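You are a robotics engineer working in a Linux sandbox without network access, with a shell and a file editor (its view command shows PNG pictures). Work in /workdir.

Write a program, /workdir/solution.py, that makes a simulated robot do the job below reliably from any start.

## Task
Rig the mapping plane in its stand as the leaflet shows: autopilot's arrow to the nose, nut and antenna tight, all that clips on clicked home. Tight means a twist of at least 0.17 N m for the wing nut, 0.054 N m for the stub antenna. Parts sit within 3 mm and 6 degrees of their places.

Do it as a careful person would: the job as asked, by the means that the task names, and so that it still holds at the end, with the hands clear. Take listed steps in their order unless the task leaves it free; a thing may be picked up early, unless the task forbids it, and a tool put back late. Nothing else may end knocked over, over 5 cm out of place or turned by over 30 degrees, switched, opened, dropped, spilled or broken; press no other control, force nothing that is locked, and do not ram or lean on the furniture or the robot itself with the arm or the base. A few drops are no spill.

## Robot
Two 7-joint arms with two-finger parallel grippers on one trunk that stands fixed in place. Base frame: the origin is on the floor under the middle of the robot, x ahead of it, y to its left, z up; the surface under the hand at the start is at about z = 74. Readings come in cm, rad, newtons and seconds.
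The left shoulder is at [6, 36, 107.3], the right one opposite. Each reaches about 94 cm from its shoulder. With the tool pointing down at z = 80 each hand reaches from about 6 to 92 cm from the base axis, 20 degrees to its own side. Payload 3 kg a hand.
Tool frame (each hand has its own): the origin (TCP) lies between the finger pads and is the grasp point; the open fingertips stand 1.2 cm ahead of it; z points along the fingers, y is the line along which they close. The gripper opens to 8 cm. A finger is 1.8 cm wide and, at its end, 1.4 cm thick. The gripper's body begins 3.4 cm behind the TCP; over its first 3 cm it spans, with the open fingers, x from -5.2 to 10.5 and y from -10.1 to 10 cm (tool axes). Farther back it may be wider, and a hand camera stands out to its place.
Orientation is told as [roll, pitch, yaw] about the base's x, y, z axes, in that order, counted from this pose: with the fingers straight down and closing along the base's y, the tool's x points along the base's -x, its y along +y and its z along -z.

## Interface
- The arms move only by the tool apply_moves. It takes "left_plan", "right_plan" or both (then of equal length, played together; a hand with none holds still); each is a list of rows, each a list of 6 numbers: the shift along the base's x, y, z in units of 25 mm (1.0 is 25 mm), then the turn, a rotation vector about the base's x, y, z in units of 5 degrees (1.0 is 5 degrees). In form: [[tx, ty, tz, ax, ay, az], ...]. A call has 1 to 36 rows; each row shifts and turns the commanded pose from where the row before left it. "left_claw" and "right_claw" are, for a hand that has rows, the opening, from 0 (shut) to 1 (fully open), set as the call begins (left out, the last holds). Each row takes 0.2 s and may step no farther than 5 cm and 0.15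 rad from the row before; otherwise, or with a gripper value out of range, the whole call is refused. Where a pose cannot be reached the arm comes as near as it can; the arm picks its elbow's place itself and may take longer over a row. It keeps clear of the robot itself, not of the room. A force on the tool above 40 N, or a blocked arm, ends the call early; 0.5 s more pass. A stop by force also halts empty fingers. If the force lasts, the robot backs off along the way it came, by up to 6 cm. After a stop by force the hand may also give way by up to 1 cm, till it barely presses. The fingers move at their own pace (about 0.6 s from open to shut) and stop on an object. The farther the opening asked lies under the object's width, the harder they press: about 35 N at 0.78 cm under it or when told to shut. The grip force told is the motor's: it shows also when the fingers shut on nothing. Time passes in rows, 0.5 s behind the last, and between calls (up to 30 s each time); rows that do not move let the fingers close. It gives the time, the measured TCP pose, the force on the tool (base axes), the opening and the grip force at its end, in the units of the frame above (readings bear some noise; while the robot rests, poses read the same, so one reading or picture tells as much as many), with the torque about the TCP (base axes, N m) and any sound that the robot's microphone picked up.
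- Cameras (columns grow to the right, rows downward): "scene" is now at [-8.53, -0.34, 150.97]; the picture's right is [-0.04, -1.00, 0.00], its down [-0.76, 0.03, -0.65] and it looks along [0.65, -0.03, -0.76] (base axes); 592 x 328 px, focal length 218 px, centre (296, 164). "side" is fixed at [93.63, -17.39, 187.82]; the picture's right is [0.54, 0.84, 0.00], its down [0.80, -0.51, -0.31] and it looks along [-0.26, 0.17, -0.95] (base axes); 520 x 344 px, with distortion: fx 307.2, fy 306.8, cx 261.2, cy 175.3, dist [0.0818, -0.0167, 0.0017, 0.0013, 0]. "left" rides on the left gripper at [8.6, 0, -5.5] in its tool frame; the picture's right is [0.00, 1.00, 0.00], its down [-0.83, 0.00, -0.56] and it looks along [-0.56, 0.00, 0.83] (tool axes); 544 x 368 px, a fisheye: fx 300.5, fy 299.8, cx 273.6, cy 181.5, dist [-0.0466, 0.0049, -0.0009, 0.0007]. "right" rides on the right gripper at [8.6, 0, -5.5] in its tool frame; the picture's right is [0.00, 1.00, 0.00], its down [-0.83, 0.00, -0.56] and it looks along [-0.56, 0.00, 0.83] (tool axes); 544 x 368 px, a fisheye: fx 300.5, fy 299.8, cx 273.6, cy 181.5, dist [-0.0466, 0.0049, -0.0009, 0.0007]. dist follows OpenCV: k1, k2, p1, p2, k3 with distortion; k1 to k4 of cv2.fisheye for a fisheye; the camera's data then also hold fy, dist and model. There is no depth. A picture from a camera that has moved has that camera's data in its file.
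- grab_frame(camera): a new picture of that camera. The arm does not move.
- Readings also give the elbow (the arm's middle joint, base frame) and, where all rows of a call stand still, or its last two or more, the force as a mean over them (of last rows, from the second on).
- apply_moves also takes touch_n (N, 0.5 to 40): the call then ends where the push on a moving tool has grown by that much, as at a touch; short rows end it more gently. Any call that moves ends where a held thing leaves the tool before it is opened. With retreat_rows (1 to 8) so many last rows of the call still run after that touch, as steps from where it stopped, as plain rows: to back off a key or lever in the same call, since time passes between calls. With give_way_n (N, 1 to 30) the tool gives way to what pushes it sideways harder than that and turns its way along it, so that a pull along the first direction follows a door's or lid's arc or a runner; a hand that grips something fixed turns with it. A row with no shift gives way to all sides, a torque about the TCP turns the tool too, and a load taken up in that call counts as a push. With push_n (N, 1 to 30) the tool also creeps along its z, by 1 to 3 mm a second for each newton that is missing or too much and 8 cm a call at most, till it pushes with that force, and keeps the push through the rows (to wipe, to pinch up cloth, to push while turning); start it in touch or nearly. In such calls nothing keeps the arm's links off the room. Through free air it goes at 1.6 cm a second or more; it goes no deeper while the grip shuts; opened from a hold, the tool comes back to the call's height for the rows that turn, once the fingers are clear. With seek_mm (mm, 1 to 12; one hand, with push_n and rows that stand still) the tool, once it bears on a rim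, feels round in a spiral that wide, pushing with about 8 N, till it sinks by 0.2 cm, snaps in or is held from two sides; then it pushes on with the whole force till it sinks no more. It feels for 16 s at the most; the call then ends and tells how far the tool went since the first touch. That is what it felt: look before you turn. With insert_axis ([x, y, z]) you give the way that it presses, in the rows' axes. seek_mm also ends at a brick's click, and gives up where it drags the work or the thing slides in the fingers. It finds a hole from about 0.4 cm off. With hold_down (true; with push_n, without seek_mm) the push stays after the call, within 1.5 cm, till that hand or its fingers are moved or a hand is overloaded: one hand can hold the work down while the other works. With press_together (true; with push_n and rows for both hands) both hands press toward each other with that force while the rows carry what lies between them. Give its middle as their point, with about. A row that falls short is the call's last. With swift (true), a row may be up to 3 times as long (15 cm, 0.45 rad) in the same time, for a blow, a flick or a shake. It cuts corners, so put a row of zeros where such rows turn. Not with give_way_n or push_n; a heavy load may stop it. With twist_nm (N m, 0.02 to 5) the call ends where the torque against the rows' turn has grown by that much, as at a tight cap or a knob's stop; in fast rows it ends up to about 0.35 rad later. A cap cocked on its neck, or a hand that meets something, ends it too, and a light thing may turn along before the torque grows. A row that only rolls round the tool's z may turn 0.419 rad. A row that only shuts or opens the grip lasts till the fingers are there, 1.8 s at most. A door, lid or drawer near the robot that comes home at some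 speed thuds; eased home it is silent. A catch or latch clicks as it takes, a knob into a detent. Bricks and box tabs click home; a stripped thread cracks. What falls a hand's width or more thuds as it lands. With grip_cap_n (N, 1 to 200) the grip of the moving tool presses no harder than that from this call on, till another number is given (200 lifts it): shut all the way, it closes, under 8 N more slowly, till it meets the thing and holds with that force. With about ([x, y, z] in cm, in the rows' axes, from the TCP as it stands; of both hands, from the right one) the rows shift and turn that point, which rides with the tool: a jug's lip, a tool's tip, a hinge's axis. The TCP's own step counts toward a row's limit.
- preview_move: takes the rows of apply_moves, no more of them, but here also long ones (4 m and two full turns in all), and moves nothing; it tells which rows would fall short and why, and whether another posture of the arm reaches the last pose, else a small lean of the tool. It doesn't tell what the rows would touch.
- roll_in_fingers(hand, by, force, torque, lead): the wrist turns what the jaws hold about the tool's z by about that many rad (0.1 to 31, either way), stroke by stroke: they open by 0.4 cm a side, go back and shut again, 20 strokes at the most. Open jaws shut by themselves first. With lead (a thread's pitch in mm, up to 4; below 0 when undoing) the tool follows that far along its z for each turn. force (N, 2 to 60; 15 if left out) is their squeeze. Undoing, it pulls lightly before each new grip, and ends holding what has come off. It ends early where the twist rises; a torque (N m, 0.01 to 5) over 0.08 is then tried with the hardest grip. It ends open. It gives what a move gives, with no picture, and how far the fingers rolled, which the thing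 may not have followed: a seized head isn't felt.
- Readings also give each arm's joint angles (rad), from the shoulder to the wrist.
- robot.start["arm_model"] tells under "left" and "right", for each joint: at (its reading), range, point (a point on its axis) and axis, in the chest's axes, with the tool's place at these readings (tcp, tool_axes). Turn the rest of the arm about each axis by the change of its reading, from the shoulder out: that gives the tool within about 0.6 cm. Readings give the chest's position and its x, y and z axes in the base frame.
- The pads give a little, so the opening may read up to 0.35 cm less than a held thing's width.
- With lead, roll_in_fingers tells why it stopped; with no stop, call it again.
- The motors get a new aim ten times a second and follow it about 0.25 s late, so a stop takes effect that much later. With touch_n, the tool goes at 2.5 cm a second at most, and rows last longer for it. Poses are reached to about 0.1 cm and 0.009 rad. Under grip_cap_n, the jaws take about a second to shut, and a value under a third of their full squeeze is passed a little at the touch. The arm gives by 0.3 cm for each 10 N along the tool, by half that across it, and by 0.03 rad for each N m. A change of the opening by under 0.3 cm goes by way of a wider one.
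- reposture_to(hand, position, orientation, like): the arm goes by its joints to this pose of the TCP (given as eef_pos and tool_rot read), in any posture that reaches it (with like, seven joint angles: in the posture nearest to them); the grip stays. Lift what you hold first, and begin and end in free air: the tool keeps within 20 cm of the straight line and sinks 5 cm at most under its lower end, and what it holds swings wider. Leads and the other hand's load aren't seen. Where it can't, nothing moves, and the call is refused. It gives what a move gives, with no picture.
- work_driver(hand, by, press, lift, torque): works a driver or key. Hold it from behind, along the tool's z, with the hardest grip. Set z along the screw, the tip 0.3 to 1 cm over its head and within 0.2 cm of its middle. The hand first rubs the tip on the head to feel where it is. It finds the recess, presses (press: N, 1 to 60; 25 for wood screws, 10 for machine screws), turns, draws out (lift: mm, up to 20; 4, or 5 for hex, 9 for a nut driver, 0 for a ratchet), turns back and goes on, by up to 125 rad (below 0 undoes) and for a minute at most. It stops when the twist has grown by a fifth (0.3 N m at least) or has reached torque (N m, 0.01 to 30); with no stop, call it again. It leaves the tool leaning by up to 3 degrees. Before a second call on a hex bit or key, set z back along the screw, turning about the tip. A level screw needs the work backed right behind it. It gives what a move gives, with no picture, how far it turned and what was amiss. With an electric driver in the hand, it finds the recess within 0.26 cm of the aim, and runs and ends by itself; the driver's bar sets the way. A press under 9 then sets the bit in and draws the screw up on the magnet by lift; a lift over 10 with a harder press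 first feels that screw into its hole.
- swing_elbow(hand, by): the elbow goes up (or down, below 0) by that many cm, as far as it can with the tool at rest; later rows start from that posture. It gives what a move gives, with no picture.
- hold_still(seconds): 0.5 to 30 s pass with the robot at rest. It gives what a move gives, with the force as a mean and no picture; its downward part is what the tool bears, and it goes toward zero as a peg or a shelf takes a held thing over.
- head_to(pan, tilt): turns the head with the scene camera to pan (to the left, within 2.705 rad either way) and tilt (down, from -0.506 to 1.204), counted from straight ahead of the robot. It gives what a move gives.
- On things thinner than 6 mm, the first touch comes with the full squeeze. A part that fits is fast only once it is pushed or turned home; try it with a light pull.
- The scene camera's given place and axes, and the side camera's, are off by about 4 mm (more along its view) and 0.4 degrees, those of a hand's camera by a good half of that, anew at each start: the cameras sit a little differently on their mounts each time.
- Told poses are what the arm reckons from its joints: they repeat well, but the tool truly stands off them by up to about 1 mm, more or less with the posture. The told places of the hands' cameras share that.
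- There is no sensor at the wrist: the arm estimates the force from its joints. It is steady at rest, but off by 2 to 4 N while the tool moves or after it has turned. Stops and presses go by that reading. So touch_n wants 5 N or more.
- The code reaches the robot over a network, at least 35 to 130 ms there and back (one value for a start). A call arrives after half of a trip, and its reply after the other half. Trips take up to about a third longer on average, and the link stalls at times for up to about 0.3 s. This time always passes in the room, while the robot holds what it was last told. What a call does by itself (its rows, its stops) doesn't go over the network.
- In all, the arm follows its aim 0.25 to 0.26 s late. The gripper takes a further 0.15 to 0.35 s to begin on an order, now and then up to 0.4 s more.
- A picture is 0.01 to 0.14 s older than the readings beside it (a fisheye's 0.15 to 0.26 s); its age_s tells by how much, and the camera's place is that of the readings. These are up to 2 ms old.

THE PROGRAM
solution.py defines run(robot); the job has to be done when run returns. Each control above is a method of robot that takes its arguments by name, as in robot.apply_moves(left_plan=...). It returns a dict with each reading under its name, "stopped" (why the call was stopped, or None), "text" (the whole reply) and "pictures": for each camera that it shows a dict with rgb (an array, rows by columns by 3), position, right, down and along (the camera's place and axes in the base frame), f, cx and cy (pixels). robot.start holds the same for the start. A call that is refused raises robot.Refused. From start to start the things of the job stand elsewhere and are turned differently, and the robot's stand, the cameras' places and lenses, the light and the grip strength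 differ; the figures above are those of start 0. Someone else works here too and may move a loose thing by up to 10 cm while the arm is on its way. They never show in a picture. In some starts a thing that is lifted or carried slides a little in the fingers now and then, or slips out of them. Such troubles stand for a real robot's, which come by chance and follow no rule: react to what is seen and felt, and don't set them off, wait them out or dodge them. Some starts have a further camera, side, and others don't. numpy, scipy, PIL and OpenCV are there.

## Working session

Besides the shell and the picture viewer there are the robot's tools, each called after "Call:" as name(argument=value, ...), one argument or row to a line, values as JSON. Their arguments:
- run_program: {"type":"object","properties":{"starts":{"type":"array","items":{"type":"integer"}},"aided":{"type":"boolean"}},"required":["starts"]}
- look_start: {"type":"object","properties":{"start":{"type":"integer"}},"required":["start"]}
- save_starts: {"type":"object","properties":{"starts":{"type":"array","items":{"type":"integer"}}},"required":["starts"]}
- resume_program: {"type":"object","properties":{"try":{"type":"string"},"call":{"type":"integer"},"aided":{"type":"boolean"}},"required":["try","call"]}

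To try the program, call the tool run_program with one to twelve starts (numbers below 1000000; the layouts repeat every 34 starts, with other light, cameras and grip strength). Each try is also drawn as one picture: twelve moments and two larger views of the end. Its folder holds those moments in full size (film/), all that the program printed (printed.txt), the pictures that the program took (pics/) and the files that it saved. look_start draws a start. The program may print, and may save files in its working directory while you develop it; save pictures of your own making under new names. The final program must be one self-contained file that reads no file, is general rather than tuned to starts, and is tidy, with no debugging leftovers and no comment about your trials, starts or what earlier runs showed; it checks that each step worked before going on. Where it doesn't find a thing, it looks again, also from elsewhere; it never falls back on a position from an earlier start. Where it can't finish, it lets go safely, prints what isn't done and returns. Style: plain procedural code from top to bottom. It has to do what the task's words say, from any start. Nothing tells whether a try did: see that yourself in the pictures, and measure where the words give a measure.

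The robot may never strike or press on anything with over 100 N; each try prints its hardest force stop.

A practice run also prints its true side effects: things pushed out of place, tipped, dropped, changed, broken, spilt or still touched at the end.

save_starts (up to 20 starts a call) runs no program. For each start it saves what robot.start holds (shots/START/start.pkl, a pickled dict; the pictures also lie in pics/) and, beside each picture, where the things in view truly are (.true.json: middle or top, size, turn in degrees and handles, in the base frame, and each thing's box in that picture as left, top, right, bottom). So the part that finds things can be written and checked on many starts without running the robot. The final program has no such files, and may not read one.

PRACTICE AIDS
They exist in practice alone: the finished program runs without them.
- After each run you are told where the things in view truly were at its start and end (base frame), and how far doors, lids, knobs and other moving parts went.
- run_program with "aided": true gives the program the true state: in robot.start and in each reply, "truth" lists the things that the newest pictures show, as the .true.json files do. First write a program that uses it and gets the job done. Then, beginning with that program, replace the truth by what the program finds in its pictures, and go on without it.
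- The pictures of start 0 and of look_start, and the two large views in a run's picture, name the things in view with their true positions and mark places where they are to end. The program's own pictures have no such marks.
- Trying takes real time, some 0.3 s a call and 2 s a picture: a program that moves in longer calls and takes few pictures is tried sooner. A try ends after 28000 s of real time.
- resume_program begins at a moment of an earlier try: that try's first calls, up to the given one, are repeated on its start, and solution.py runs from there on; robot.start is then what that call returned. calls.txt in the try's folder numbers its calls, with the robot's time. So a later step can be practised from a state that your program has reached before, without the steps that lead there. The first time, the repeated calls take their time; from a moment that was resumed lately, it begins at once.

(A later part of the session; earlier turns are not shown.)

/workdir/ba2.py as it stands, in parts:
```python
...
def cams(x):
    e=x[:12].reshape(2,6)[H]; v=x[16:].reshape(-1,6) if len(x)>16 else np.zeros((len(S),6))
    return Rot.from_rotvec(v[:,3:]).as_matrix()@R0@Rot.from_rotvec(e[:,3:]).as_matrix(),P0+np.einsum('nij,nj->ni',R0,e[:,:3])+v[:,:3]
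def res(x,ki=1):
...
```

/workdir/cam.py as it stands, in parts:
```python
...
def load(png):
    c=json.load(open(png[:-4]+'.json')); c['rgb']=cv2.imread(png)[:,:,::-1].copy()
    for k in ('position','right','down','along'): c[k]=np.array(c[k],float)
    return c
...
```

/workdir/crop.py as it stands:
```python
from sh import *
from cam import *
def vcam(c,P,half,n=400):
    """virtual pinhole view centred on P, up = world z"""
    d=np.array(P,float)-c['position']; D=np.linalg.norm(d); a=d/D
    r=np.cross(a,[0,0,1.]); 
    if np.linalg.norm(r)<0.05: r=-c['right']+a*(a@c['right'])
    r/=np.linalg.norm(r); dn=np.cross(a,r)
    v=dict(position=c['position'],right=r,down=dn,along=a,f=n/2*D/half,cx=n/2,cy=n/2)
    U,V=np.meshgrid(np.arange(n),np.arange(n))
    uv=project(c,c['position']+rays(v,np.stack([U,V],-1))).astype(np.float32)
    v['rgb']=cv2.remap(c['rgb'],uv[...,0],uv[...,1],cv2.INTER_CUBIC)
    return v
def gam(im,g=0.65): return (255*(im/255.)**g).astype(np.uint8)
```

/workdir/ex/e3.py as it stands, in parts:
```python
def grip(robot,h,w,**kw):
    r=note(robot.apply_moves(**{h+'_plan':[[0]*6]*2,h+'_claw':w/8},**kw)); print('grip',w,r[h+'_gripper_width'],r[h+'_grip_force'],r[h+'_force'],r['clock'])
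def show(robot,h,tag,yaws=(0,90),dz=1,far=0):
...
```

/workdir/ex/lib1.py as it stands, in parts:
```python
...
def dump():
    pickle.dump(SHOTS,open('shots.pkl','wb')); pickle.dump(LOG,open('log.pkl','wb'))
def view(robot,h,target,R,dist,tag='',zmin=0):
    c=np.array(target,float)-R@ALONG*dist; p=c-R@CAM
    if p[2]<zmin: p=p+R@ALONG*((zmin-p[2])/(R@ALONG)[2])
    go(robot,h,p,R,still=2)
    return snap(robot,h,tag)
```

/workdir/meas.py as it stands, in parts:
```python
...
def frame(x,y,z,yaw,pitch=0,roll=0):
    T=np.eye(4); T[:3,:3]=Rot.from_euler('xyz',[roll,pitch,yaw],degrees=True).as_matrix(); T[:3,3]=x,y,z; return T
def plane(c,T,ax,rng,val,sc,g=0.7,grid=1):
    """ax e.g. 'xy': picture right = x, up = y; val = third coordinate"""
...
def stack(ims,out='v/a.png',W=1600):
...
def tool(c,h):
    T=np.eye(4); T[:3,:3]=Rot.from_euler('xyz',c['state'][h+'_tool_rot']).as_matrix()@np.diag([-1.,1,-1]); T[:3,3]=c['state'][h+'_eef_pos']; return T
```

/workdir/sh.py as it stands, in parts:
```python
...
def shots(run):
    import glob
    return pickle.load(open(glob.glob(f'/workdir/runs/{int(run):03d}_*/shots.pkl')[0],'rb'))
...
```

View /workdir/v/a.png

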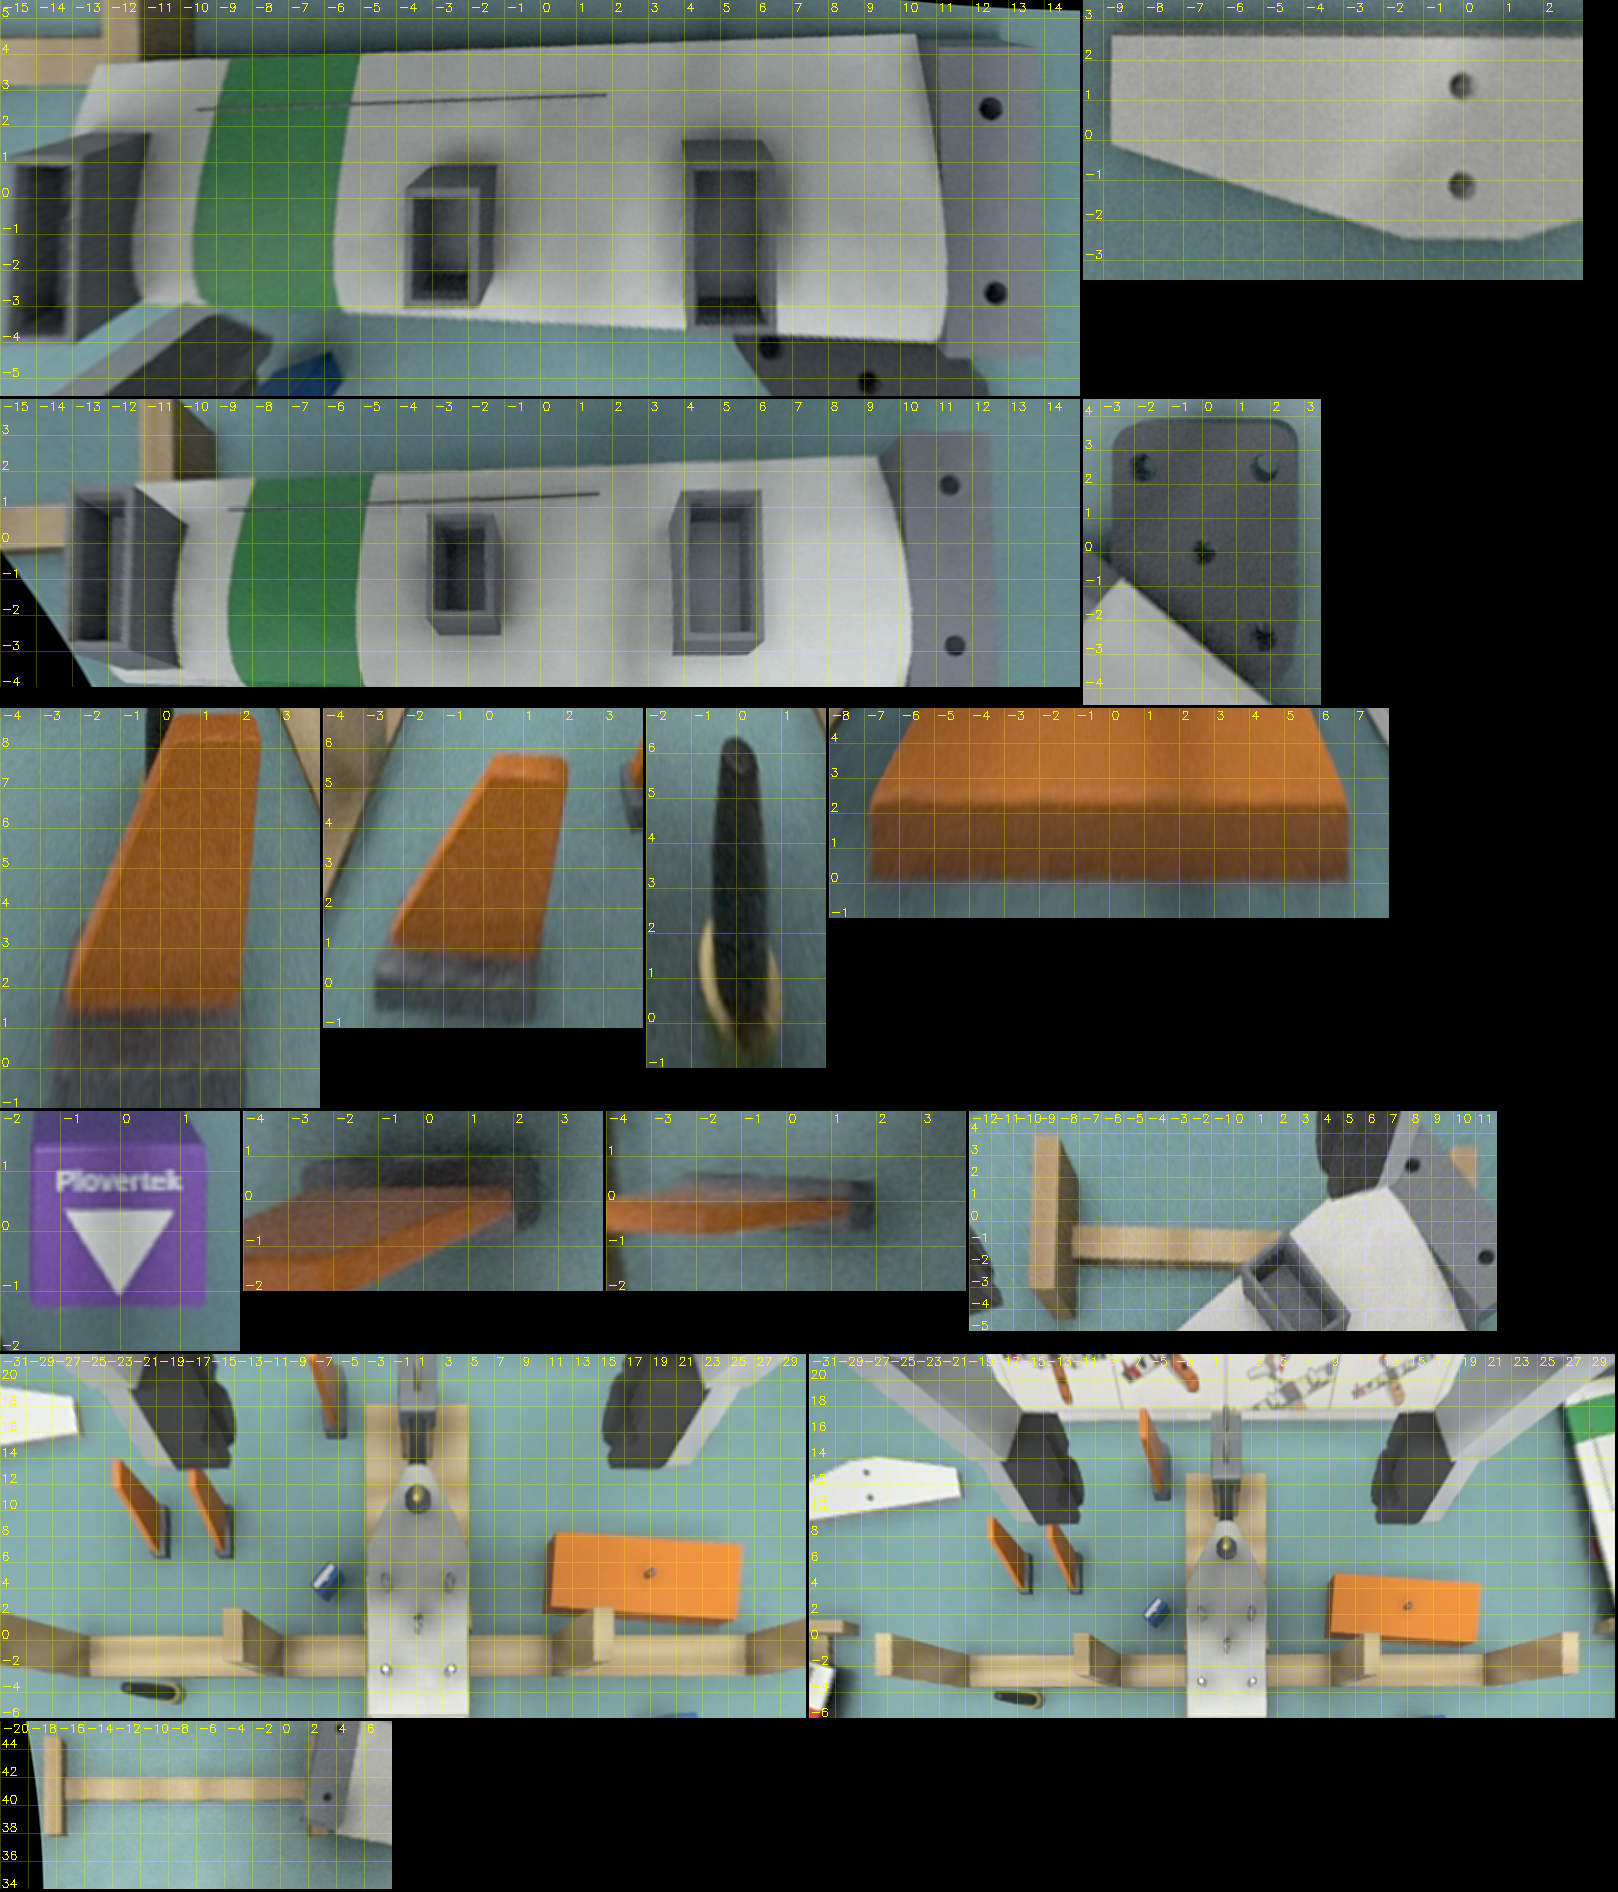

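```bash
cd /workdir; mkdir -p src; cat > src/00_head.py <<'E'
"""Rig the mapping plane in its stand, in the order of the leaflet.

Every thing on the table has a model made of convex solids. The hand cameras
find the things by colour and fit the models to the edges in the pictures. A
planner picks a hand and a grip that clear everything else, each part is
measured in the fingers and against its seat before it goes in, and each seat
is checked afterwards. Lengths are in cm, angles in rad, poses are 4 x 4
matrices.
"""
import itertools
from types import SimpleNamespace as Record

import cv2
import numpy as np
from scipy.spatial import ConvexHull
from scipy.spatial.transform import Rotation

cv2.setNumThreads(1)
E
cat > src/10_geom.py <<'E'


# ---------------------------------------------------------------- poses

DEG = np.pi / 180
UP = np.array([0.0, 0.0, 1.0])
SAME = np.eye(4)


def shift(x=0.0, y=0.0, z=0.0):
    pose = np.eye(4)
    pose[:3, 3] = x, y, z
    return pose


def turn(x=0.0, y=0.0, z=0.0):
    pose = np.eye(4)
    pose[:3, :3] = cv2.Rodrigues(np.array([x, y, z], float))[0]
    return pose


def inverse(pose):
    return np.linalg.inv(pose)


def carry(pose, points):
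    return np.asarray(points) @ pose[:3, :3].T + pose[:3, 3]


def raised(pose, height):
    return shift(z=height) @ pose


def heading(pose):
    return np.arctan2(pose[1, 0], pose[0, 0])


def lean(pose):
    return np.arccos(np.clip(pose[2, 2], -1, 1))


def turn_between(first, second):
    return Rotation.from_matrix(second[:3, :3] @ first[:3, :3].T).as_rotvec()


def nudged(pose, step, pivot):
    """The pose shifted by step[:3] and turned by step[3:] about the pivot."""
    return shift(*(pivot + step[:3])) @ turn(*step[3:]) @ shift(*-pivot) @ pose


def length(vectors):
    return np.linalg.norm(vectors, axis=-1)


def wrapped(angle):
    return (angle + np.pi) % (2 * np.pi) - np.pi


# ---------------------------------------------------------------- solids

TEAL, WHITE, GREY, BLACK, WOOD, ORANGE, RED, GREEN, BLUE, PURPLE = range(10)


def box(xs, ys, zs):
    return np.array(list(itertools.product(xs, ys, zs)), float)


def span(half, middle=0.0):
    return middle - half, middle + half


def ring(x, y, z, radius, corners=16):
    angle = np.arange(corners) * 2 * np.pi / corners
    return np.stack([x + radius * np.cos(angle), y + radius * np.sin(angle), np.full(corners, z)], 1)


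def post(x, y, profile, corners=16):
    """An upright round solid from (radius, z) pairs."""
    return np.vstack([ring(x, y, z, radius, corners) for radius, z in profile])


def rod(z, profile):
    """A round solid along x from (radius, x) pairs."""
    return post(0.0, z, profile)[:, [2, 0, 1]]


def mirrored(points):
    """The points and their mirror images across the x-z plane."""
    points = np.array(points, float)
    return np.vstack([points, points * [1, -1, 1]])


def oblong(xs, ys, z):
    return np.array([(xs[0], ys[0], z), (xs[1], ys[0], z), (xs[1], ys[1], z), (xs[0], ys[1], z)], float)


def rounded(half_x, half_y, radius, zs):
    """A block with rounded upright edges."""
    return np.vstack([ring(x, y, z, radius)[[k % 16 for k in range(4 * side, 4 * side + 5)]] for z in zs
                      for side, (x, y, _) in enumerate(-oblong(span(half_x - radius), span(half_y - radius), 0))])


def cover(corners, spacing):
    """Points spread over a triangle, no farther apart than the spacing."""
    a, b, c = np.roll(corners, -np.argmin(length(np.roll(corners, -1, 0) - corners)), 0)
    levels = np.linspace(0, 1, int(max(length(a - c), length(b - c)) / spacing) + 2)
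    counts = (levels * length(a - b) / spacing).astype(int) + 2
    across = (np.arange(counts.sum()) - np.repeat(np.cumsum(counts) - counts, counts)) / np.repeat(counts - 1, counts)
    return c + np.repeat(levels, counts)[:, None] * (a - c + across[:, None] * (b - a))


def thinned(points, spacing):
    """Indices of one point from each cube of the given size."""
    cells = np.round(points / spacing).astype(np.int64) + 4096
    return np.unique(cells @ [1, 8192, 8192 ** 2], return_index=True)[1]


def make_model(solids, marks=(), spacing=0.2):
    """Faces, edge points and surface points of a thing.

    solids are (colour, corner points) of convex pieces; marks are (colour
    around it, anticlockwise outline) of holes in faces that look up.
    """
    corners = np.vstack([points for _, points in list(solids) + list(marks)])
    planes, edges, skin, first = [], [], [], 0
    for colour, points in solids:
        hull = ConvexHull(points)
        normals = hull.equations[:, :3]
        planes.append(np.unique(hull.equations.round(4), axis=0))
        for face, triangle in enumerate(hull.simplices):
            dots = cover(points[triangle], 0.19)
            skin.append(np.hstack([dots, np.tile([*normals[face], colour], (len(dots), 1))]).astype(np.float32))
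            for corner, other in enumerate(hull.neighbors[face]):
                if other > face and normals[face] @ normals[other] < 0.9999:
                    edges.append([*(first + np.delete(triangle, corner)), colour, *normals[face], *normals[other]])
        first += len(points)
    for colour, points in marks:
        for k, point in enumerate(points):
            inward = np.cross(UP, point - points[k - 1])
            edges.append([first + (k - 1) % len(points), first + k, colour, *UP, *inward / length(inward)])
        first += len(points)
    edges, skin = np.array(edges), np.vstack(skin)
    skin = skin[thinned(skin[:, :3], 0.15)]
    ends = edges[:, :2].astype(int)
    sides = corners[ends[:, 1]] - corners[ends[:, 0]]
    counts = np.ceil(length(sides) / spacing).astype(int)
    edge = np.repeat(np.arange(len(edges)), counts)
    part = (np.arange(len(edge)) - (np.cumsum(counts) - counts)[edge] + 0.5) / counts[edge]
    middle = (corners.min(0) + corners.max(0)) / 2
    return Record(
        corners=corners, middle=middle, radius=length(corners - middle).max(),
        planes=np.vstack(planes).astype(np.float32), first_planes=np.cumsum([0] + [len(p) for p in planes[:-1]]),
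        edge_points=corners[ends[edge, 0]] + part[:, None] * sides[edge], edge_ways=sides[edge],
        edge_faces=edges[edge, 3:].reshape(-1, 2, 3), edge_colours=edges[edge, 2].astype(int),
        edge_lengths=(length(sides) / counts)[edge],
        edge_ends=ends[edge], edge_part=part,  # DEV
        skin=skin[:, :3], skin_normals=skin[:, 3:6], skin_colours=skin[:, 6].astype(int))


def hidden_by(model, pose, points, eye, margin):
    """Which points the model, grown by the margin, hides from the eye."""
    back = inverse(pose)
    points, eye = carry(back, points), carry(back, eye)
    rays = eye - points
    along = np.clip(((model.middle - points) * rays).sum(1) / (rays * rays).sum(1), 0, 1)
    near = length(points + along[:, None] * rays - model.middle) < model.radius + max(margin, 0)
    hidden = np.zeros(len(points), bool)
    if near.any():
        offsets = model.planes[:, 3:] - np.float32(margin)
        at_point = model.planes[:, :3] @ points[near].astype(np.float32).T + offsets
        drop = at_point - (model.planes[:, :3] @ eye.astype(np.float32)[:, None] + offsets)
        drop[np.abs(drop) < 1e-6] = 1e-6
        crossing = at_point / drop
        enter = np.maximum.reduceat(np.where(drop > 0, crossing, 0), model.first_planes)
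        leave = np.minimum.reduceat(np.where(drop < 0, crossing, 1), model.first_planes)
        hidden[near] = (np.maximum(enter, 0) < np.minimum(leave, 1)).any(0)
    return hidden
E
cat > src/20_models.py <<'E'


# ---------------------------------------------------------------- the kit
# Each part is drawn as it sits on the plane: x to the tail, z up, its foot at z = 0.

def fuselage_shape():
    bay, deck, half = 5.3e0, 8.0e0, 3.0e0
    front, step, back, belly = -19.2e0, -5.1e0, 5.0e0, 2.5e0
    tail = 8.0e0
    solids = [(WHITE, box((front, step), span(half), (belly, bay))),
              (WHITE, mirrored([(step, half, belly), (step, half, deck), (back, half, belly), (back, half, deck),
                                (10.3e0, 0.6e0, deck), (10.3e0, 0.6e0, 6.5e0)])),
              (ORANGE, mirrored([(front, 2.7e0, 7.6e0), (front, 3.0e0, 7.2), (front, 3.0e0, belly),
                                 (-20.8e0, 2.3e0, 7.0e0), (-20.8e0, 2.6e0, 3.0), (-22.0e0, 1.5e0, 6.1e0),
                                 (-22.0e0, 1.7e0, 3.6), (-22.6e0, 0.5, 4.8)])),
              (BLACK, rod(7.2e0, [(0.55e0, 10.3), (0.55e0, 13.6)])),
              (GREY, box((13.6e0, 18.6e0), span(1.0e0), (6.5e0, tail)))]
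    socket, base, stud, pin, pin_top = 7.8e0, 0.85e0, 0.25e0, 0.25e0, 10.5e0
    solids += [(GREY, post(socket, 0, [(base, deck), (base, 8.3e0)])),
               (WOOD, post(socket, 0, [(0.27e0, 8.3), (0.27e0, 9.3e0)])),
               (GREY, post(0, 0, [(stud, deck), (stud, 11.5e0)]))]
    pins = [(x, y, deck, pin_top, pin) for x in span(2.5e0) for y in span(1.8e0)]
    pins += [(x, 0, tail, 9.9e0, 0.23e0) for x in span(1.3e0, 16.1e0)]
    pins += [(x, y, bay, 5.8e0, 0.18e0) for x in span(5.2e0, -12.1e0) for y in span(2.25e0)]
    solids += [(GREY, post(x, y, [(radius, foot), (radius, top - 0.15), (radius - 0.08, top)]))
               for x, y, foot, top, radius in pins]
    bays = [(-15.7e0, 2.8e0, 1.8e0), (-10.8e0, 1.7e0, 2.0e0), (-7.1e0, 1.6e0, 1.7e0)]
    return solids, [(WHITE, oblong(span(long, x), span(wide), bay)) for x, long, wide in bays], 0.3


def stand_shape():
    board, bar = 0.8e0, span(1.5e0, -0.3e0)
    solids = [box((-23.8e0, 19.6e0), span(4.0e0), (0, board)), box(bar, span(27.0e0), (0, board)),
              box((-23.6e0, -22.7e0), span(1.2e0), (board, 5.5e0)), box((15.0e0, 18.0e0), span(1.2e0), (board, 6.5e0))]
    solids += [box(bar, span(0.6e0, side * y), (board, 8.0e0)) for y in (11.0e0, 26.4e0) for side in (1, -1)]
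    solids += [box(span(0.9e0, x), (side * 3.05, side * 3.7e0), (board, 3.6e0)) for x in (-15.3e0, 2.0e0)
               for side in (1, -1)]
    return [(WOOD, solid) for solid in solids], [], 0.7


def leaflet_shape():
    return [(WHITE, mirrored([(0, 21.0e0, 0), (14.85e0, 21.0e0, 25.7e0), (14.85, 21.0, 0)]))], [], 1.0


def rest_shape():
    solids = [box(span(0.6e0, x), span(3.5e0), (0, 1.5e0)) for x in span(9.5e0)]
    return [(WOOD, solid) for solid in solids + [box(span(9.0), span(0.8e0), (0, 0.4e0))]], [], 0.5


def wing_shape(side, band):
    root, tip, top, line = 3.6e0, 28.0e0, 2.2e0, -0.6e0
    inner = np.array([(-4.3e0, 0.3e0), (-4.0, 0.72e0), (-3.2, 1.02e0), (-1.8, 1.2e0), (0, 1.1e0), (2.0, 0.7e0),
                      (4.3e0, 0.1e0), (-4.1e0, 0)])
    outer = np.array([(-3.4e0, 0.3e0), (-3.2, 0.62e0), (-2.5, 0.85e0), (-1.4, 1.0e0), (0, 0.9e0), (1.6, 0.6e0),
                      (3.4e0, 0.1e0), (-3.2e0, 0)])
    stations = [root, 19.5e0, 23.5e0, tip]
    ribs = [np.insert(inner + (outer - inner) * (y - root) / (tip - root), 1, side * y, axis=1) for y in stations]
    solids = [(colour, np.vstack(ribs[k:k + 2])) for k, colour in enumerate((WHITE, band, WHITE))]
    block = 1.0e0
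    solids.append((GREY, box(span(4.2e0), (side * 0.5e0, side * root), (0, block))))
    marks = [(GREY, ring(x, side * 1.8, block, 0.29e0)) for x in span(2.5e0)]
    for y, long, wide, wall in ((9.2e0, 2.1e0, 1.1e0, 0.2e0), (16.4e0, 1.5e0, 0.95e0, 0.2e0),
                                (26.4e0, 2.55e0, 0.95e0, 0.2e0)):
        solids.append((GREY, box(span(long, line), span(wide, side * y), (0.4, top))))
        marks.append((GREY, oblong(span(long - wall, line), span(wide - wall, side * y), top)))
    return solids, marks, 0.35


def battery_shape():
    return [(BLUE, box(span(2.6e0), span(1.6e0), (0, 3.4e0)))], [], 0.2


def camera_shape():
    return [(BLACK, box(span(1.5e0), span(1.8e0), (0, 3.4e0)))], [], 0.2


def autopilot_shape():
    top, point, base, half = 3.25e0, -1.2e0, 0.25e0, 0.9e0
    arrow = [(x, y, z) for x, y in ((point, 0), (base, half), (base, -half)) for z in (top - 0.05, top + 0.04)]
    return [(PURPLE, box(span(1.4e0), span(1.5e0), (0, top))), (WHITE, np.array(arrow))], [], 0.15


def hatch_shape():
    top, peg = 2.4e0, 0.25e0
    return [(ORANGE, box(span(6.9e0), span(2.8e0), (0, top))),
            (GREY, post(0.0e0, 0, [(peg, top), (peg, 3.3e0)]))], [], 0.3


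def gps_shape():
    radius = 1.6e0
    return [(BLACK, post(0, 0, [(radius, 0), (radius, 1.1e0), (1.2, 1.3e0), (0.5, 1.4e0)], 32))], [], 0.2


def clamp_shape():
    top = 0.8e0
    holes = [(0, 0)] + [(x, y) for x in span(2.5e0) for y in span(1.8e0)]
    return ([(BLACK, rounded(3.8e0, 2.7e0, 0.8e0, (0, top)))],
            [(BLACK, ring(x, y, top, 0.31e0, 12)) for x, y in holes], 0.25)


def nut_shape():
    radius, top = 1.24e0, 1.5e0
    return ([(RED, post(0, 0, [(0.85e0, 0), (radius, 0.3e0), (radius, top)], 24))],
            [(RED, ring(0, 0, top, 0.25e0, 12))], 0.2)


def servo_shape():
    top = 2.4e0
    return [(BLUE, box(span(1.15e0), span(0.6e0), (0, top))),
            (WHITE, box(span(1.0e0, 0.0e0), span(0.2e0), (2.55e0, 2.7e0)))], [], 0.12


def pod_shape():
    axis, body = 2.15e0, 1.17e0
    solids = [(WHITE, rod(axis, [(1.0e0, -4.2e0), (body, -3.6), (body, 1.0e0), (0.45e0, 3.2e0)])),
              (GREY, box(span(1.8e0), span(0.8e0), (0, 1.3e0))),
              (BLACK, rod(axis, [(0.88e0, -4.2), (0.88e0, -4.95e0)])),
              (BLUE, rod(axis, [(0.88e0, -4.95), (0.88e0, -5.3e0)])),
              (ORANGE, rod(axis, [(0.7e0, -5.3), (0.58e0, -6.0), (0.08, -6.8e0)]))]
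    blade = np.array([(0, 0.6, 0.2e0), (0, 0.6, -0.2e0), (0.25e0, 2.3, 0.45e0), (-0.25e0, 2.3, -0.45e0),
                      (0.1e0, 4.0, 0.35e0), (-0.1e0, 4.0, -0.35e0), (0, 4.95e0, 0.05), (0, 4.95e0, -0.05)])
    solids += [(BLACK, blade * [1, side, side] + [-5.65e0, 0, axis]) for side in (1, -1)]
    return solids, [], 0.2


def blade_shape(foot, edge, half):
    """A grey foot with an orange blade on it."""
    return [(GREY, foot), (ORANGE, mirrored([(x, half, z) for x, z in edge]))], [], 0.18


def winglet_shape():
    foot, top = 1.2e0, 5.5e0
    return blade_shape(box(span(2.2e0), span(0.6e0), (0, foot)),
                       [(-2.0e0, foot), (1.8e0, foot), (2.5e0, top), (0.6e0, top)], 0.3e0)


def fin_shape():
    foot, top = 1.5e0, 8.2e0
    return blade_shape(rounded(2.6e0, 0.9e0, 0.3e0, (0, foot)),
                       [(-2.35e0, foot), (2.0e0, foot), (2.65e0, top), (0.4e0, top)], 0.32e0)


def tailplane_shape():
    top = 0.8e0
    edge = [(-2.5e0, 1.4e0), (-0.1e0, 8.8e0), (2.5e0, 8.8e0)]
    return ([(WHITE, mirrored([(x, y, z) for x, y in edge for z in (0, top)]))],
            [(WHITE, ring(x, 0, top, 0.29e0, 12)) for x in span(1.3e0)], 0.3)


def antenna_shape():
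    collar, shoulder = 0.83e0, 1.2e0
    return [(WOOD, post(0, 0, [(collar, 0), (collar, shoulder)])),
            (BLACK, post(0, 0, [(0.6e0, shoulder), (0.55e0, 3.5), (0.42e0, 5.7e0), (0.25e0, 6.0)]))], [], 0.18


# The gripper, in the tool's frame; a finger's inner face lies at y = 0.

def finger_shape():
    wide, pad, heel, tip = 0.88e0, 0.9e0, -0.5e0, 1.2e0
    return [(BLACK, box(span(wide), (0.0e0, pad), (heel, tip))),
            (WHITE, box(span(0.88e0), (pad, 1.38e0), (heel, 1.17e0))),
            (WHITE, np.vstack([box(span(0.9e0), (0.95e0, 1.42e0), [heel]), box(span(1.05e0), (1.75e0, 2.4e0), [-2.2])])),
            (WHITE, box(span(1.05e0), (1.05e0, 2.6e0), (-3.6, -2.0e0)))], [], 0.12


def palm_shape():
    lens = carry(shift(9.15, 0, -6.25) @ turn(y=-0.597), box(span(1.05), span(1.05), span(0.95)))
    return [(WHITE, np.vstack([box(span(2.0), span(10.1), [-3.4]), box(span(3.1), span(10.4), (-7.0, -10.5))])),
            (BLACK, box((-5.2, -2.5), span(1.7), (-7.7, -3.9))), (BLACK, lens),
            (BLACK, mirrored([(2.5, 0.5, -8.0), (2.5, 0.5, -9.0), (8.6, 0.5, -6.1), (8.6, 0.5, -7.0)])),
            (WHITE, box(span(5.5), span(9.5), (-14.0, -10.5))),
            (WHITE, post(0, 0, [(5.5, -14.0), (5.5, -30.0)]))], [], 2.0


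SHAPES = {"fuselage": fuselage_shape(), "stand": stand_shape(), "leaflet": leaflet_shape(), "rest": rest_shape(),
          "green wing": wing_shape(1, GREEN), "red wing": wing_shape(-1, RED), "battery": battery_shape(),
          "camera": camera_shape(), "autopilot": autopilot_shape(), "hatch": hatch_shape(), "gps": gps_shape(),
          "clamp": clamp_shape(), "nut": nut_shape(), "servo": servo_shape(), "pod": pod_shape(),
          "winglet": winglet_shape(), "fin": fin_shape(), "tailplane": tailplane_shape(),
          "antenna": antenna_shape(), "finger": finger_shape(), "palm": palm_shape()}
E
cat > src/30_edges.py <<'E'
MODELS = {kind: make_model(*shape) for kind, shape in SHAPES.items()}


# ---------------------------------------------------------------- pictures

MOUNT = np.array([[0, -0.8266, -0.5628, 8.565], [1, 0, 0, 0], [0, -0.5628, 0.8266, -5.40], [0, 0, 0, 1]])


def project(view, points):
    """Pixels of points in a fisheye view; view.pose has the axes right, down and along."""
    local = (points - view.pose[:3, 3].astype(points.dtype)) @ view.pose[:3, :3].astype(points.dtype)
    x, y = local[..., 0], local[..., 1]
    radius = np.sqrt(x * x + y * y) + 1e-9
    angle = np.arctan2(radius, local[..., 2])
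    square = np.minimum(angle * angle, 1.7)
    fx, fy, cx, cy, k1, k2, k3, k4 = view.lens
    scale = angle * (1 + square * (k1 + square * (k2 + square * (k3 + square * k4)))) / radius
    return np.stack([fx * scale * x + cx, fy * scale * y + cy], -1)


def in_picture(view, pixels, border):
    rows, columns = view.image.shape[:2]
    u, v = pixels[..., 0] - columns / 2, pixels[..., 1] - rows / 2
    return ((np.abs(u) < columns / 2 - border) & (np.abs(v) < rows / 2 - border)
            & (u * u + v * v < (1.01 * view.lens[0] - border) ** 2))


def sample(image, pixels):
    flat = pixels.reshape(len(pixels), -1, 2).astype(np.float32)
    values = cv2.remap(image, flat, None, cv2.INTER_LINEAR, borderMode=cv2.BORDER_REPLICATE)
    return values.reshape(pixels.shape[:-1] + image.shape[2:])


def finger_poses(opening):
    return [shift(y=opening / 2), turn(z=np.pi) @ shift(y=opening / 2)]


def in_sight(view, points, others, border=4):
    """Which points are in the picture, with neither the gripper nor one of the others before them."""
    seen = in_picture(view, project(view, points), border)
    gripper = [("finger", view.tool @ pose) for pose in view.fingers] + [("palm", view.tool)]
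    for kind, pose in gripper + list(others):
        if kind == "palm":
            seen &= carry(inverse(pose), points)[:, 2] > -3.0
        else:
            seen[seen] = ~hidden_by(MODELS[kind], pose, points[seen], view.pose[:3, 3], 0.07)
    return seen


# ---------------------------------------------------------------- fitting models to edges

def edge_cues(view, kind, pose, others, reach):
    """For each visible edge point of the model, the nearest steps of colour across it.

    Gives the points, how many pixels each moves across its edge per cm, and the
    offsets (px) and strengths of up to three steps within reach.
    """
    model = MODELS[kind]
    eye = carry(inverse(pose), view.pose[:3, 3])
    facing = np.einsum("nfi,ni->nf", model.edge_faces, eye - model.edge_points) > 0
    outline = facing[:, 0] != facing[:, 1]
    sharp = (model.edge_faces[:, 0] * model.edge_faces[:, 1]).sum(1) < 0.6
    index = np.flatnonzero(outline | (sharp & facing.all(1)))
    index = index[in_sight(view, carry(pose, model.edge_points[index]), others)]
    index = index[~hidden_by(model, SAME, model.edge_points[index], eye, -0.012)]
    if len(index) < 6:
        return None
    points = carry(pose, model.edge_points[index])
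    pixels = project(view, points)
    motion = (project(view, points[:, None] + 0.01 * np.eye(3)) - pixels[:, None]) / 0.01
    ways = model.edge_ways[index] @ pose[:3, :3].T
    along = np.einsum("ni,nij->nj", ways / length(ways)[:, None], motion)
    extent = length(along) * model.edge_lengths[index]
    along /= length(along)[:, None] + 1e-9
    across = along[:, ::-1] * [1, -1]
    pull = np.einsum("nij,nj->ni", motion, across)
    outward = np.where((pull * (model.edge_faces[index].sum(1) @ pose[:3, :3].T)).sum(1) < 0, -1, 1)[:, None]
    across, pull = across * outward, pull * outward

    steps = np.arange(-reach - 3.0, reach + 3.5)
    line = pixels[:, None] + steps[:, None] * across[:, None]
    image = view.image.astype(np.float32)
    profile = sum(sample(image, line + k * along[:, None]) for k in (-1.3, 0, 1.3)) / 3
    slope = length(profile[:, 2:] - profile[:, :-2])
    before, here, after = slope[:, 1:-3], slope[:, 2:-2], slope[:, 3:-1]
    inside, outside = profile[:, 1:-5], profile[:, 5:-1]
    contrast = (here / (7 + 0.10 * np.minimum(length(inside), length(outside)))) ** 2
    strength = np.where((here >= before) & (here > after), contrast / (1 + contrast), 0)
    best = np.argsort(-strength, axis=1)[:, :4]
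    rows = np.arange(len(index))[:, None]
    before, here, after = before[rows, best], here[rows, best], after[rows, best]
    offsets = steps[3:-3][best] + np.clip(0.5 * (after - before) / (2 * here - before - after + 1e-6), -0.5, 0.5)
    colours = model.edge_colours[index][:, None]
    own = likeness(view, inside[rows, best], colours)
    beyond = likeness(view, outside[rows, best], colours)
    return Record(points=points, pull=pull, offsets=offsets, strength=strength[rows, best], own=own, beyond=beyond,
                  index=index, pixels=pixels, across=across,  # DEV
                  outline=outline[index], weight=np.minimum(extent / 4, 1))


def solve_cues(cues, slopes, spread, bias, blur):
    """The step that best lays the edges on their steps of colour.

    slopes tells how each edge point moves with the unknowns; these are expected
    within the spread of -bias. The match narrows from blur pixels to under one.
    """
    offsets = np.vstack([cue.offsets for cue in cues])
    strength = np.vstack([cue.strength * (0.15 + 0.85 * cue.own) for cue in cues])
    weight = np.concatenate([cue.weight * min(0.5, 60 / cue.weight.sum()) for cue in cues])
    prior = 1 / np.asarray(spread, float) ** 2
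    step = np.zeros(len(prior))
    for width in np.repeat(np.geomspace(max(blur, 0.8), 0.8, 5), 3):
        misses = offsets - (slopes @ step)[:, None]
        match = strength * np.exp(-0.5 * (misses / width) ** 2)
        match *= (weight / (match.sum(1) + 0.2) / width ** 2)[:, None]
        information = (slopes.T * match.sum(1)) @ slopes + np.diag(prior)
        step = np.linalg.solve(information, slopes.T @ (match * offsets).sum(1) - prior * bias)
    return step, information


def fit_pose(views, kind, pose, spread, others=(), reaches=(8, 4, 3), loose=0.03, expected=None):
    """The pose that lays the model's edges on the pictures.

    spread is how far it may lie from the expected pose (along and about x, y, z);
    loose is how far each view may stand off its told place.
    """
    middle = MODELS[kind].middle
    expected = pose if expected is None else expected
    for reach in reaches:
        cues = [cue for cue in (edge_cues(view, kind, pose, others, reach) for view in views) if cue]
        if not cues:
            break
        pivot = carry(pose, middle)
        slopes = np.vstack([np.hstack([cue.pull, np.cross(cue.points - pivot, cue.pull)]
                                      + [cue.pull * (cue is other) for other in cues]) for cue in cues])
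        bias = np.r_[pivot - carry(expected, middle), turn_between(expected, pose), np.zeros(3 * len(cues))]
        step, _ = solve_cues(cues, slopes, np.r_[spread, np.full(3 * len(cues), loose)], bias, reach / 2.5)
        pose = nudged(pose, step[:6], pivot)
    return pose
E
cat > dev.py <<'E'
import os
os.environ['OPENBLAS_NUM_THREADS']='1'
import glob,pickle,re,sys,time,numpy as np,cv2
from meas import stack,frame,gam
np.set_printoptions(precision=3,suppress=True,linewidth=170)
def source(upto='99'):
    return ''.join(open(f).read() for f in sorted(glob.glob('/workdir/src/*.py')) if os.path.basename(f)[:2]<=upto)
def likeness(view,rgb,colours): return np.ones(rgb.shape[:-1])
open('/tmp/_all.py','w').write(source()); exec(compile(source(),'/tmp/_all.py','exec'))
def tool_of(st,h):
    T=np.eye(4); T[:3,:3]=Rotation.from_euler('xyz',st[h+'_tool_rot']).as_matrix()@np.diag([-1.,1,-1]); T[:3,3]=st[h+'_eef_pos']; return T
def mkview(c,mount=None):
    h=c['hand']; T=tool_of(c['state'],h)
    v=Record(image=c['rgb'],tool=T,pose=T@(MOUNT if mount is None else mount[h]),lens=[float(x) for x in (c['f'],c['fy'],c['cx'],c['cy'],*c['dist'])],fingers=finger_poses(c['state'][h+'_gripper_width']),hand=h,state=c['state'],tag=c.get('tag'),chart=None)
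    if 'white_of' in globals(): v.white=white_of(v)
    return v
def loadviews(path,mount=None): return [mkview(c,mount) for c in pickle.load(open(glob.glob(f'/workdir/runs/{path}*/shots.pkl')[0],'rb'))]
def overlay(view,items,size=400,others=(),box=None,g=0.7,pad=12):
    cs=[c for c in (edge_cues(view,k,p,others,3) for k,p in items) if c]
    if not cs and box is None: return np.zeros((10,10,3),np.uint8)
    if box is None:
        px=np.vstack([c.pixels for c in cs]); x0,y0=np.maximum(px.min(0)-pad,0).astype(int); x1,y1=np.minimum(px.max(0)+pad,[544,368]).astype(int)
    else: x0,y0,x1,y1=box
    sc=size/max(x1-x0,(y1-y0)); im=cv2.resize(gam(view.image[y0:y1,x0:x1],g),None,fx=sc,fy=sc,interpolation=cv2.INTER_CUBIC)
    for c in cs:
        ok=(c.strength*(abs(c.offsets)<1)).max(1)>.3
        for p,o in zip(c.pixels,ok):
            x,y=np.round((p-[x0,y0]+.5)*sc-.5).astype(int)
            if 0<=y<im.shape[0]-1 and 0<=x<im.shape[1]-1: im[y:y+1+(sc>1.3),x:x+1+(sc>1.3)]=(0,255,0) if o else (255,0,255)
    return im
E
cat > dims.py <<'E'
from dev import *
import dev
SRC='/workdir/src/20_models.py'
LIT=re.compile(r'-?\d+\.\d+e0')
def fitdims(fn,obs,mounts=None,sig=0.15,iters=(6,4,3,3),write=True,msig=0,loose=0.03):
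    """obs: list of Record(kind,pose,spread,views,others)"""
    text=open(SRC).read(); a=text.index('def '+fn+'('); b=text.index('\n\n\n',a); body=text[a:b]
    x0=np.array([float(m) for m in LIT.findall(body)]); x=x0.copy(); n=len(x)
    def fill(x,f='(%r)'):
        it=iter(x); return LIT.sub(lambda m:f%float(next(it)),body)
    def shape(x,kind):
        g=dict(vars(dev)); exec(fill(x),g)
        return g[fn](*{'green wing':(1,GREEN),'red wing':(-1,RED)}.get(kind,()))
    cor=lambda s:np.vstack([p for _,p in list(s[0])+list(s[1])])
    kinds={o.kind for o in obs}; p0=[o.pose.copy() for o in obs]; macc=np.zeros(12)
    for reach in iters:
        D={}
        for k in kinds:
            s=shape(x,k); MODELS[k]=make_model(*s); D[k]=np.stack([(cor(shape(x+1e-3*e,k))-cor(s))/1e-3 for e in np.eye(n)],-1) if n else np.zeros((len(cor(s)),3,0))
        L=[(i,v,c) for i,o in enumerate(obs) for v in o.views for c in [edge_cues(v,o.kind,o.pose,o.others,reach)] if c]
        N=n+12+6*len(obs)+3*len(L); J=[]
        for j,(i,v,c) in enumerate(L):
            o=obs[i]; m=MODELS[o.kind]; A=np.zeros((len(c.index),N)); e=m.edge_ends[c.index]; t=m.edge_part[c.index][:,None,None]
            A[:,:n]=np.einsum('ni,nip->np',c.pull@o.pose[:3,:3],(1-t)*D[o.kind][e[:,0]]+t*D[o.kind][e[:,1]])
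            h=n+6*(v.hand=='right'); R=v.tool[:3,:3]
            A[:,h:h+3]=-c.pull@R; A[:,h+3:h+6]=-np.cross(c.points-v.pose[:3,3],c.pull)@R
            k=n+12+6*i; A[:,k:k+3]=c.pull; A[:,k+3:k+6]=np.cross(c.points-o.pose[:3,3],c.pull)
            k=n+12+6*len(obs)+3*j; A[:,k:k+3]=c.pull; J.append(A)
        spread=np.r_[np.full(n,sig),np.tile([.3,.3,.3,.005,.005,.005],2)*(msig+1e-5),np.concatenate([o.spread for o in obs]),np.full(3*len(L),loose)]
        bias=np.r_[x-x0,macc,np.concatenate([np.r_[o.pose[:3,3]-p[:3,3],turn_between(p,o.pose)] for o,p in zip(obs,p0)]),np.zeros(3*len(L))]
        st,I=solve_cues([c for _,_,c in L],np.vstack(J),spread,bias,reach/2.5)
        x+=st[:n]; macc+=st[n:n+12]
        for i,o in enumerate(obs): o.pose=nudged(o.pose,st[n+12+6*i:][:6],o.pose[:3,3].copy())
        if msig:
            for k,h in enumerate(('left','right')): mounts[h]=nudged(mounts[h],st[n+6*k:][:6],mounts[h][:3,3].copy())
            for o in obs:
                for v in o.views: v.pose=v.tool@mounts[v.hand]
    for k in kinds: MODELS[k]=make_model(*shape(x,k))
    print(fn,'views',len(L),'view offsets rms',st[n+12+6*len(obs):].reshape(-1,3).std(0))
    print('  ',' '.join(f'{a:g}>{b:.2f}' for a,b in zip(x0,x)))
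    for o in obs[:4]: print('   pose',o.pose[:3,3],Rotation.from_matrix(o.pose[:3,:3]).as_euler('xyz',degrees=True))
    if write: open(SRC,'w').write(text[:a]+fill(x,'%.2fe0')+text[b:])
FLAT=[.5,.5,.03,.002,.002,.1]
E
cat > d1.py <<'E'
from dims import *
HE=pickle.load(open('he0.pkl','rb')); M={h:MOUNT@shift(*HE[k,:3])@turn(*HE[k,3:]) for k,h in enumerate(('left','right'))}
V=loadviews('004',M); F=frame(60.5,10,74,0)
vs=[V[i] for i in list(range(25))+[37,38,52,53,54,55,56,57]]
o=Record(kind='fuselage',pose=F,spread=[.5,.5,.0001,.0001,.0001,.1],views=vs,others=[('stand',F)])
fitdims('fuselage_shape',[o],M,sig=0.2,iters=(10,8,6,4,3,3),msig=1)
for h in M: print(h,(inverse(MOUNT)@M[h])[:3,3],turn_between(MOUNT,M[h]))
s=Record(kind='stand',pose=o.pose,spread=[1e-4]*6,views=vs+[V[31],V[32],V[50]],others=[('fuselage',o.pose)])
fitdims('stand_shape',[s],M,sig=0.4,iters=(12,10,8,6,4,3,3))
pickle.dump((M,o.pose),open('m0.pkl','wb'))
stack([overlay(V[i],[('fuselage',o.pose),('stand',o.pose)] if i in (53,22) else [('fuselage',o.pose)],800,box=(0,0,544,368)) for i in (5,8,1,21,53,22)],W=1620)
E
time python3 d1.py
```

```text
fuselage_shape views 33 view offsets rms [0.018 0.017 0.012]
   5.3>6.09 8>8.39 3>2.99 -19.2>-18.98 -5.1>-4.98 5>5.05 2.5>3.01 8>7.82 10.3>10.09 0.6>0.44 10.3>10.31 0.6>1.01 6.5>6.63 2.7>2.88 7.6>8.49 3>3.03 3>2.78 -20.8>-20.67 2.3>2.48 7>6.93 -20.8>-20.71 2.6>2.37 -22>-21.75 1.5>1.38 6.1>6.06 -22>-21.86 1.7>1.55 -22.6>-22.40 7.2>6.90 0.55>0.58 0.55>0.56 13.6>13.53 18.6>18.47 1>1.17 6.5>6.21 7.8>7.80 0.85>0.81 0.25>0.24 0.25>0.29 10.5>10.45 8.3>8.62 0.27>0.35 0.27>0.21 9.3>9.49 11.5>11.51 2.5>2.50 1.8>1.80 9.9>9.81 0.23>0.23 1.3>1.25 16.1>16.05 5.8>5.80 0.18>0.19 5.2>5.01 -12.1>-11.99 2.25>2.16 -15.7>-15.60 2.8>2.63 1.8>1.71 -10.8>-10.90 1.7>1.62 2>1.92 -7.1>-7.36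 1.6>1.47 1.7>1.58
   pose [60.504 10.004 74.   ] [ 0.     0.001 -0.027]
left [ 0.001 -0.064  0.194] [-0.001  0.002  0.005]
right [ 0.325 -0.062  0.232] [ 0.003  0.    -0.   ]
stand_shape views 36 view offsets rms [0.023 0.02  0.015]
   0.8>0.49 1.5>1.58 -0.3>-0.19 -23.8>-22.84 19.6>19.39 4>3.98 27>27.45 -23.6>-22.77 -22.7>-22.77 1.2>1.12 5.5>5.52 15>15.03 18>19.29 1.2>1.18 6.5>7.27 0.6>0.58 8>8.46 11>10.98 26.4>25.96 0.9>0.88 3.7>3.78 3.6>4.06 -15.3>-15.48 2>2.00
   pose [60.504 10.004 74.   ] [ 0.002 -0.001 -0.022]
real	0m10.686s
user	0m9.903s
sys	0m0.441s
```

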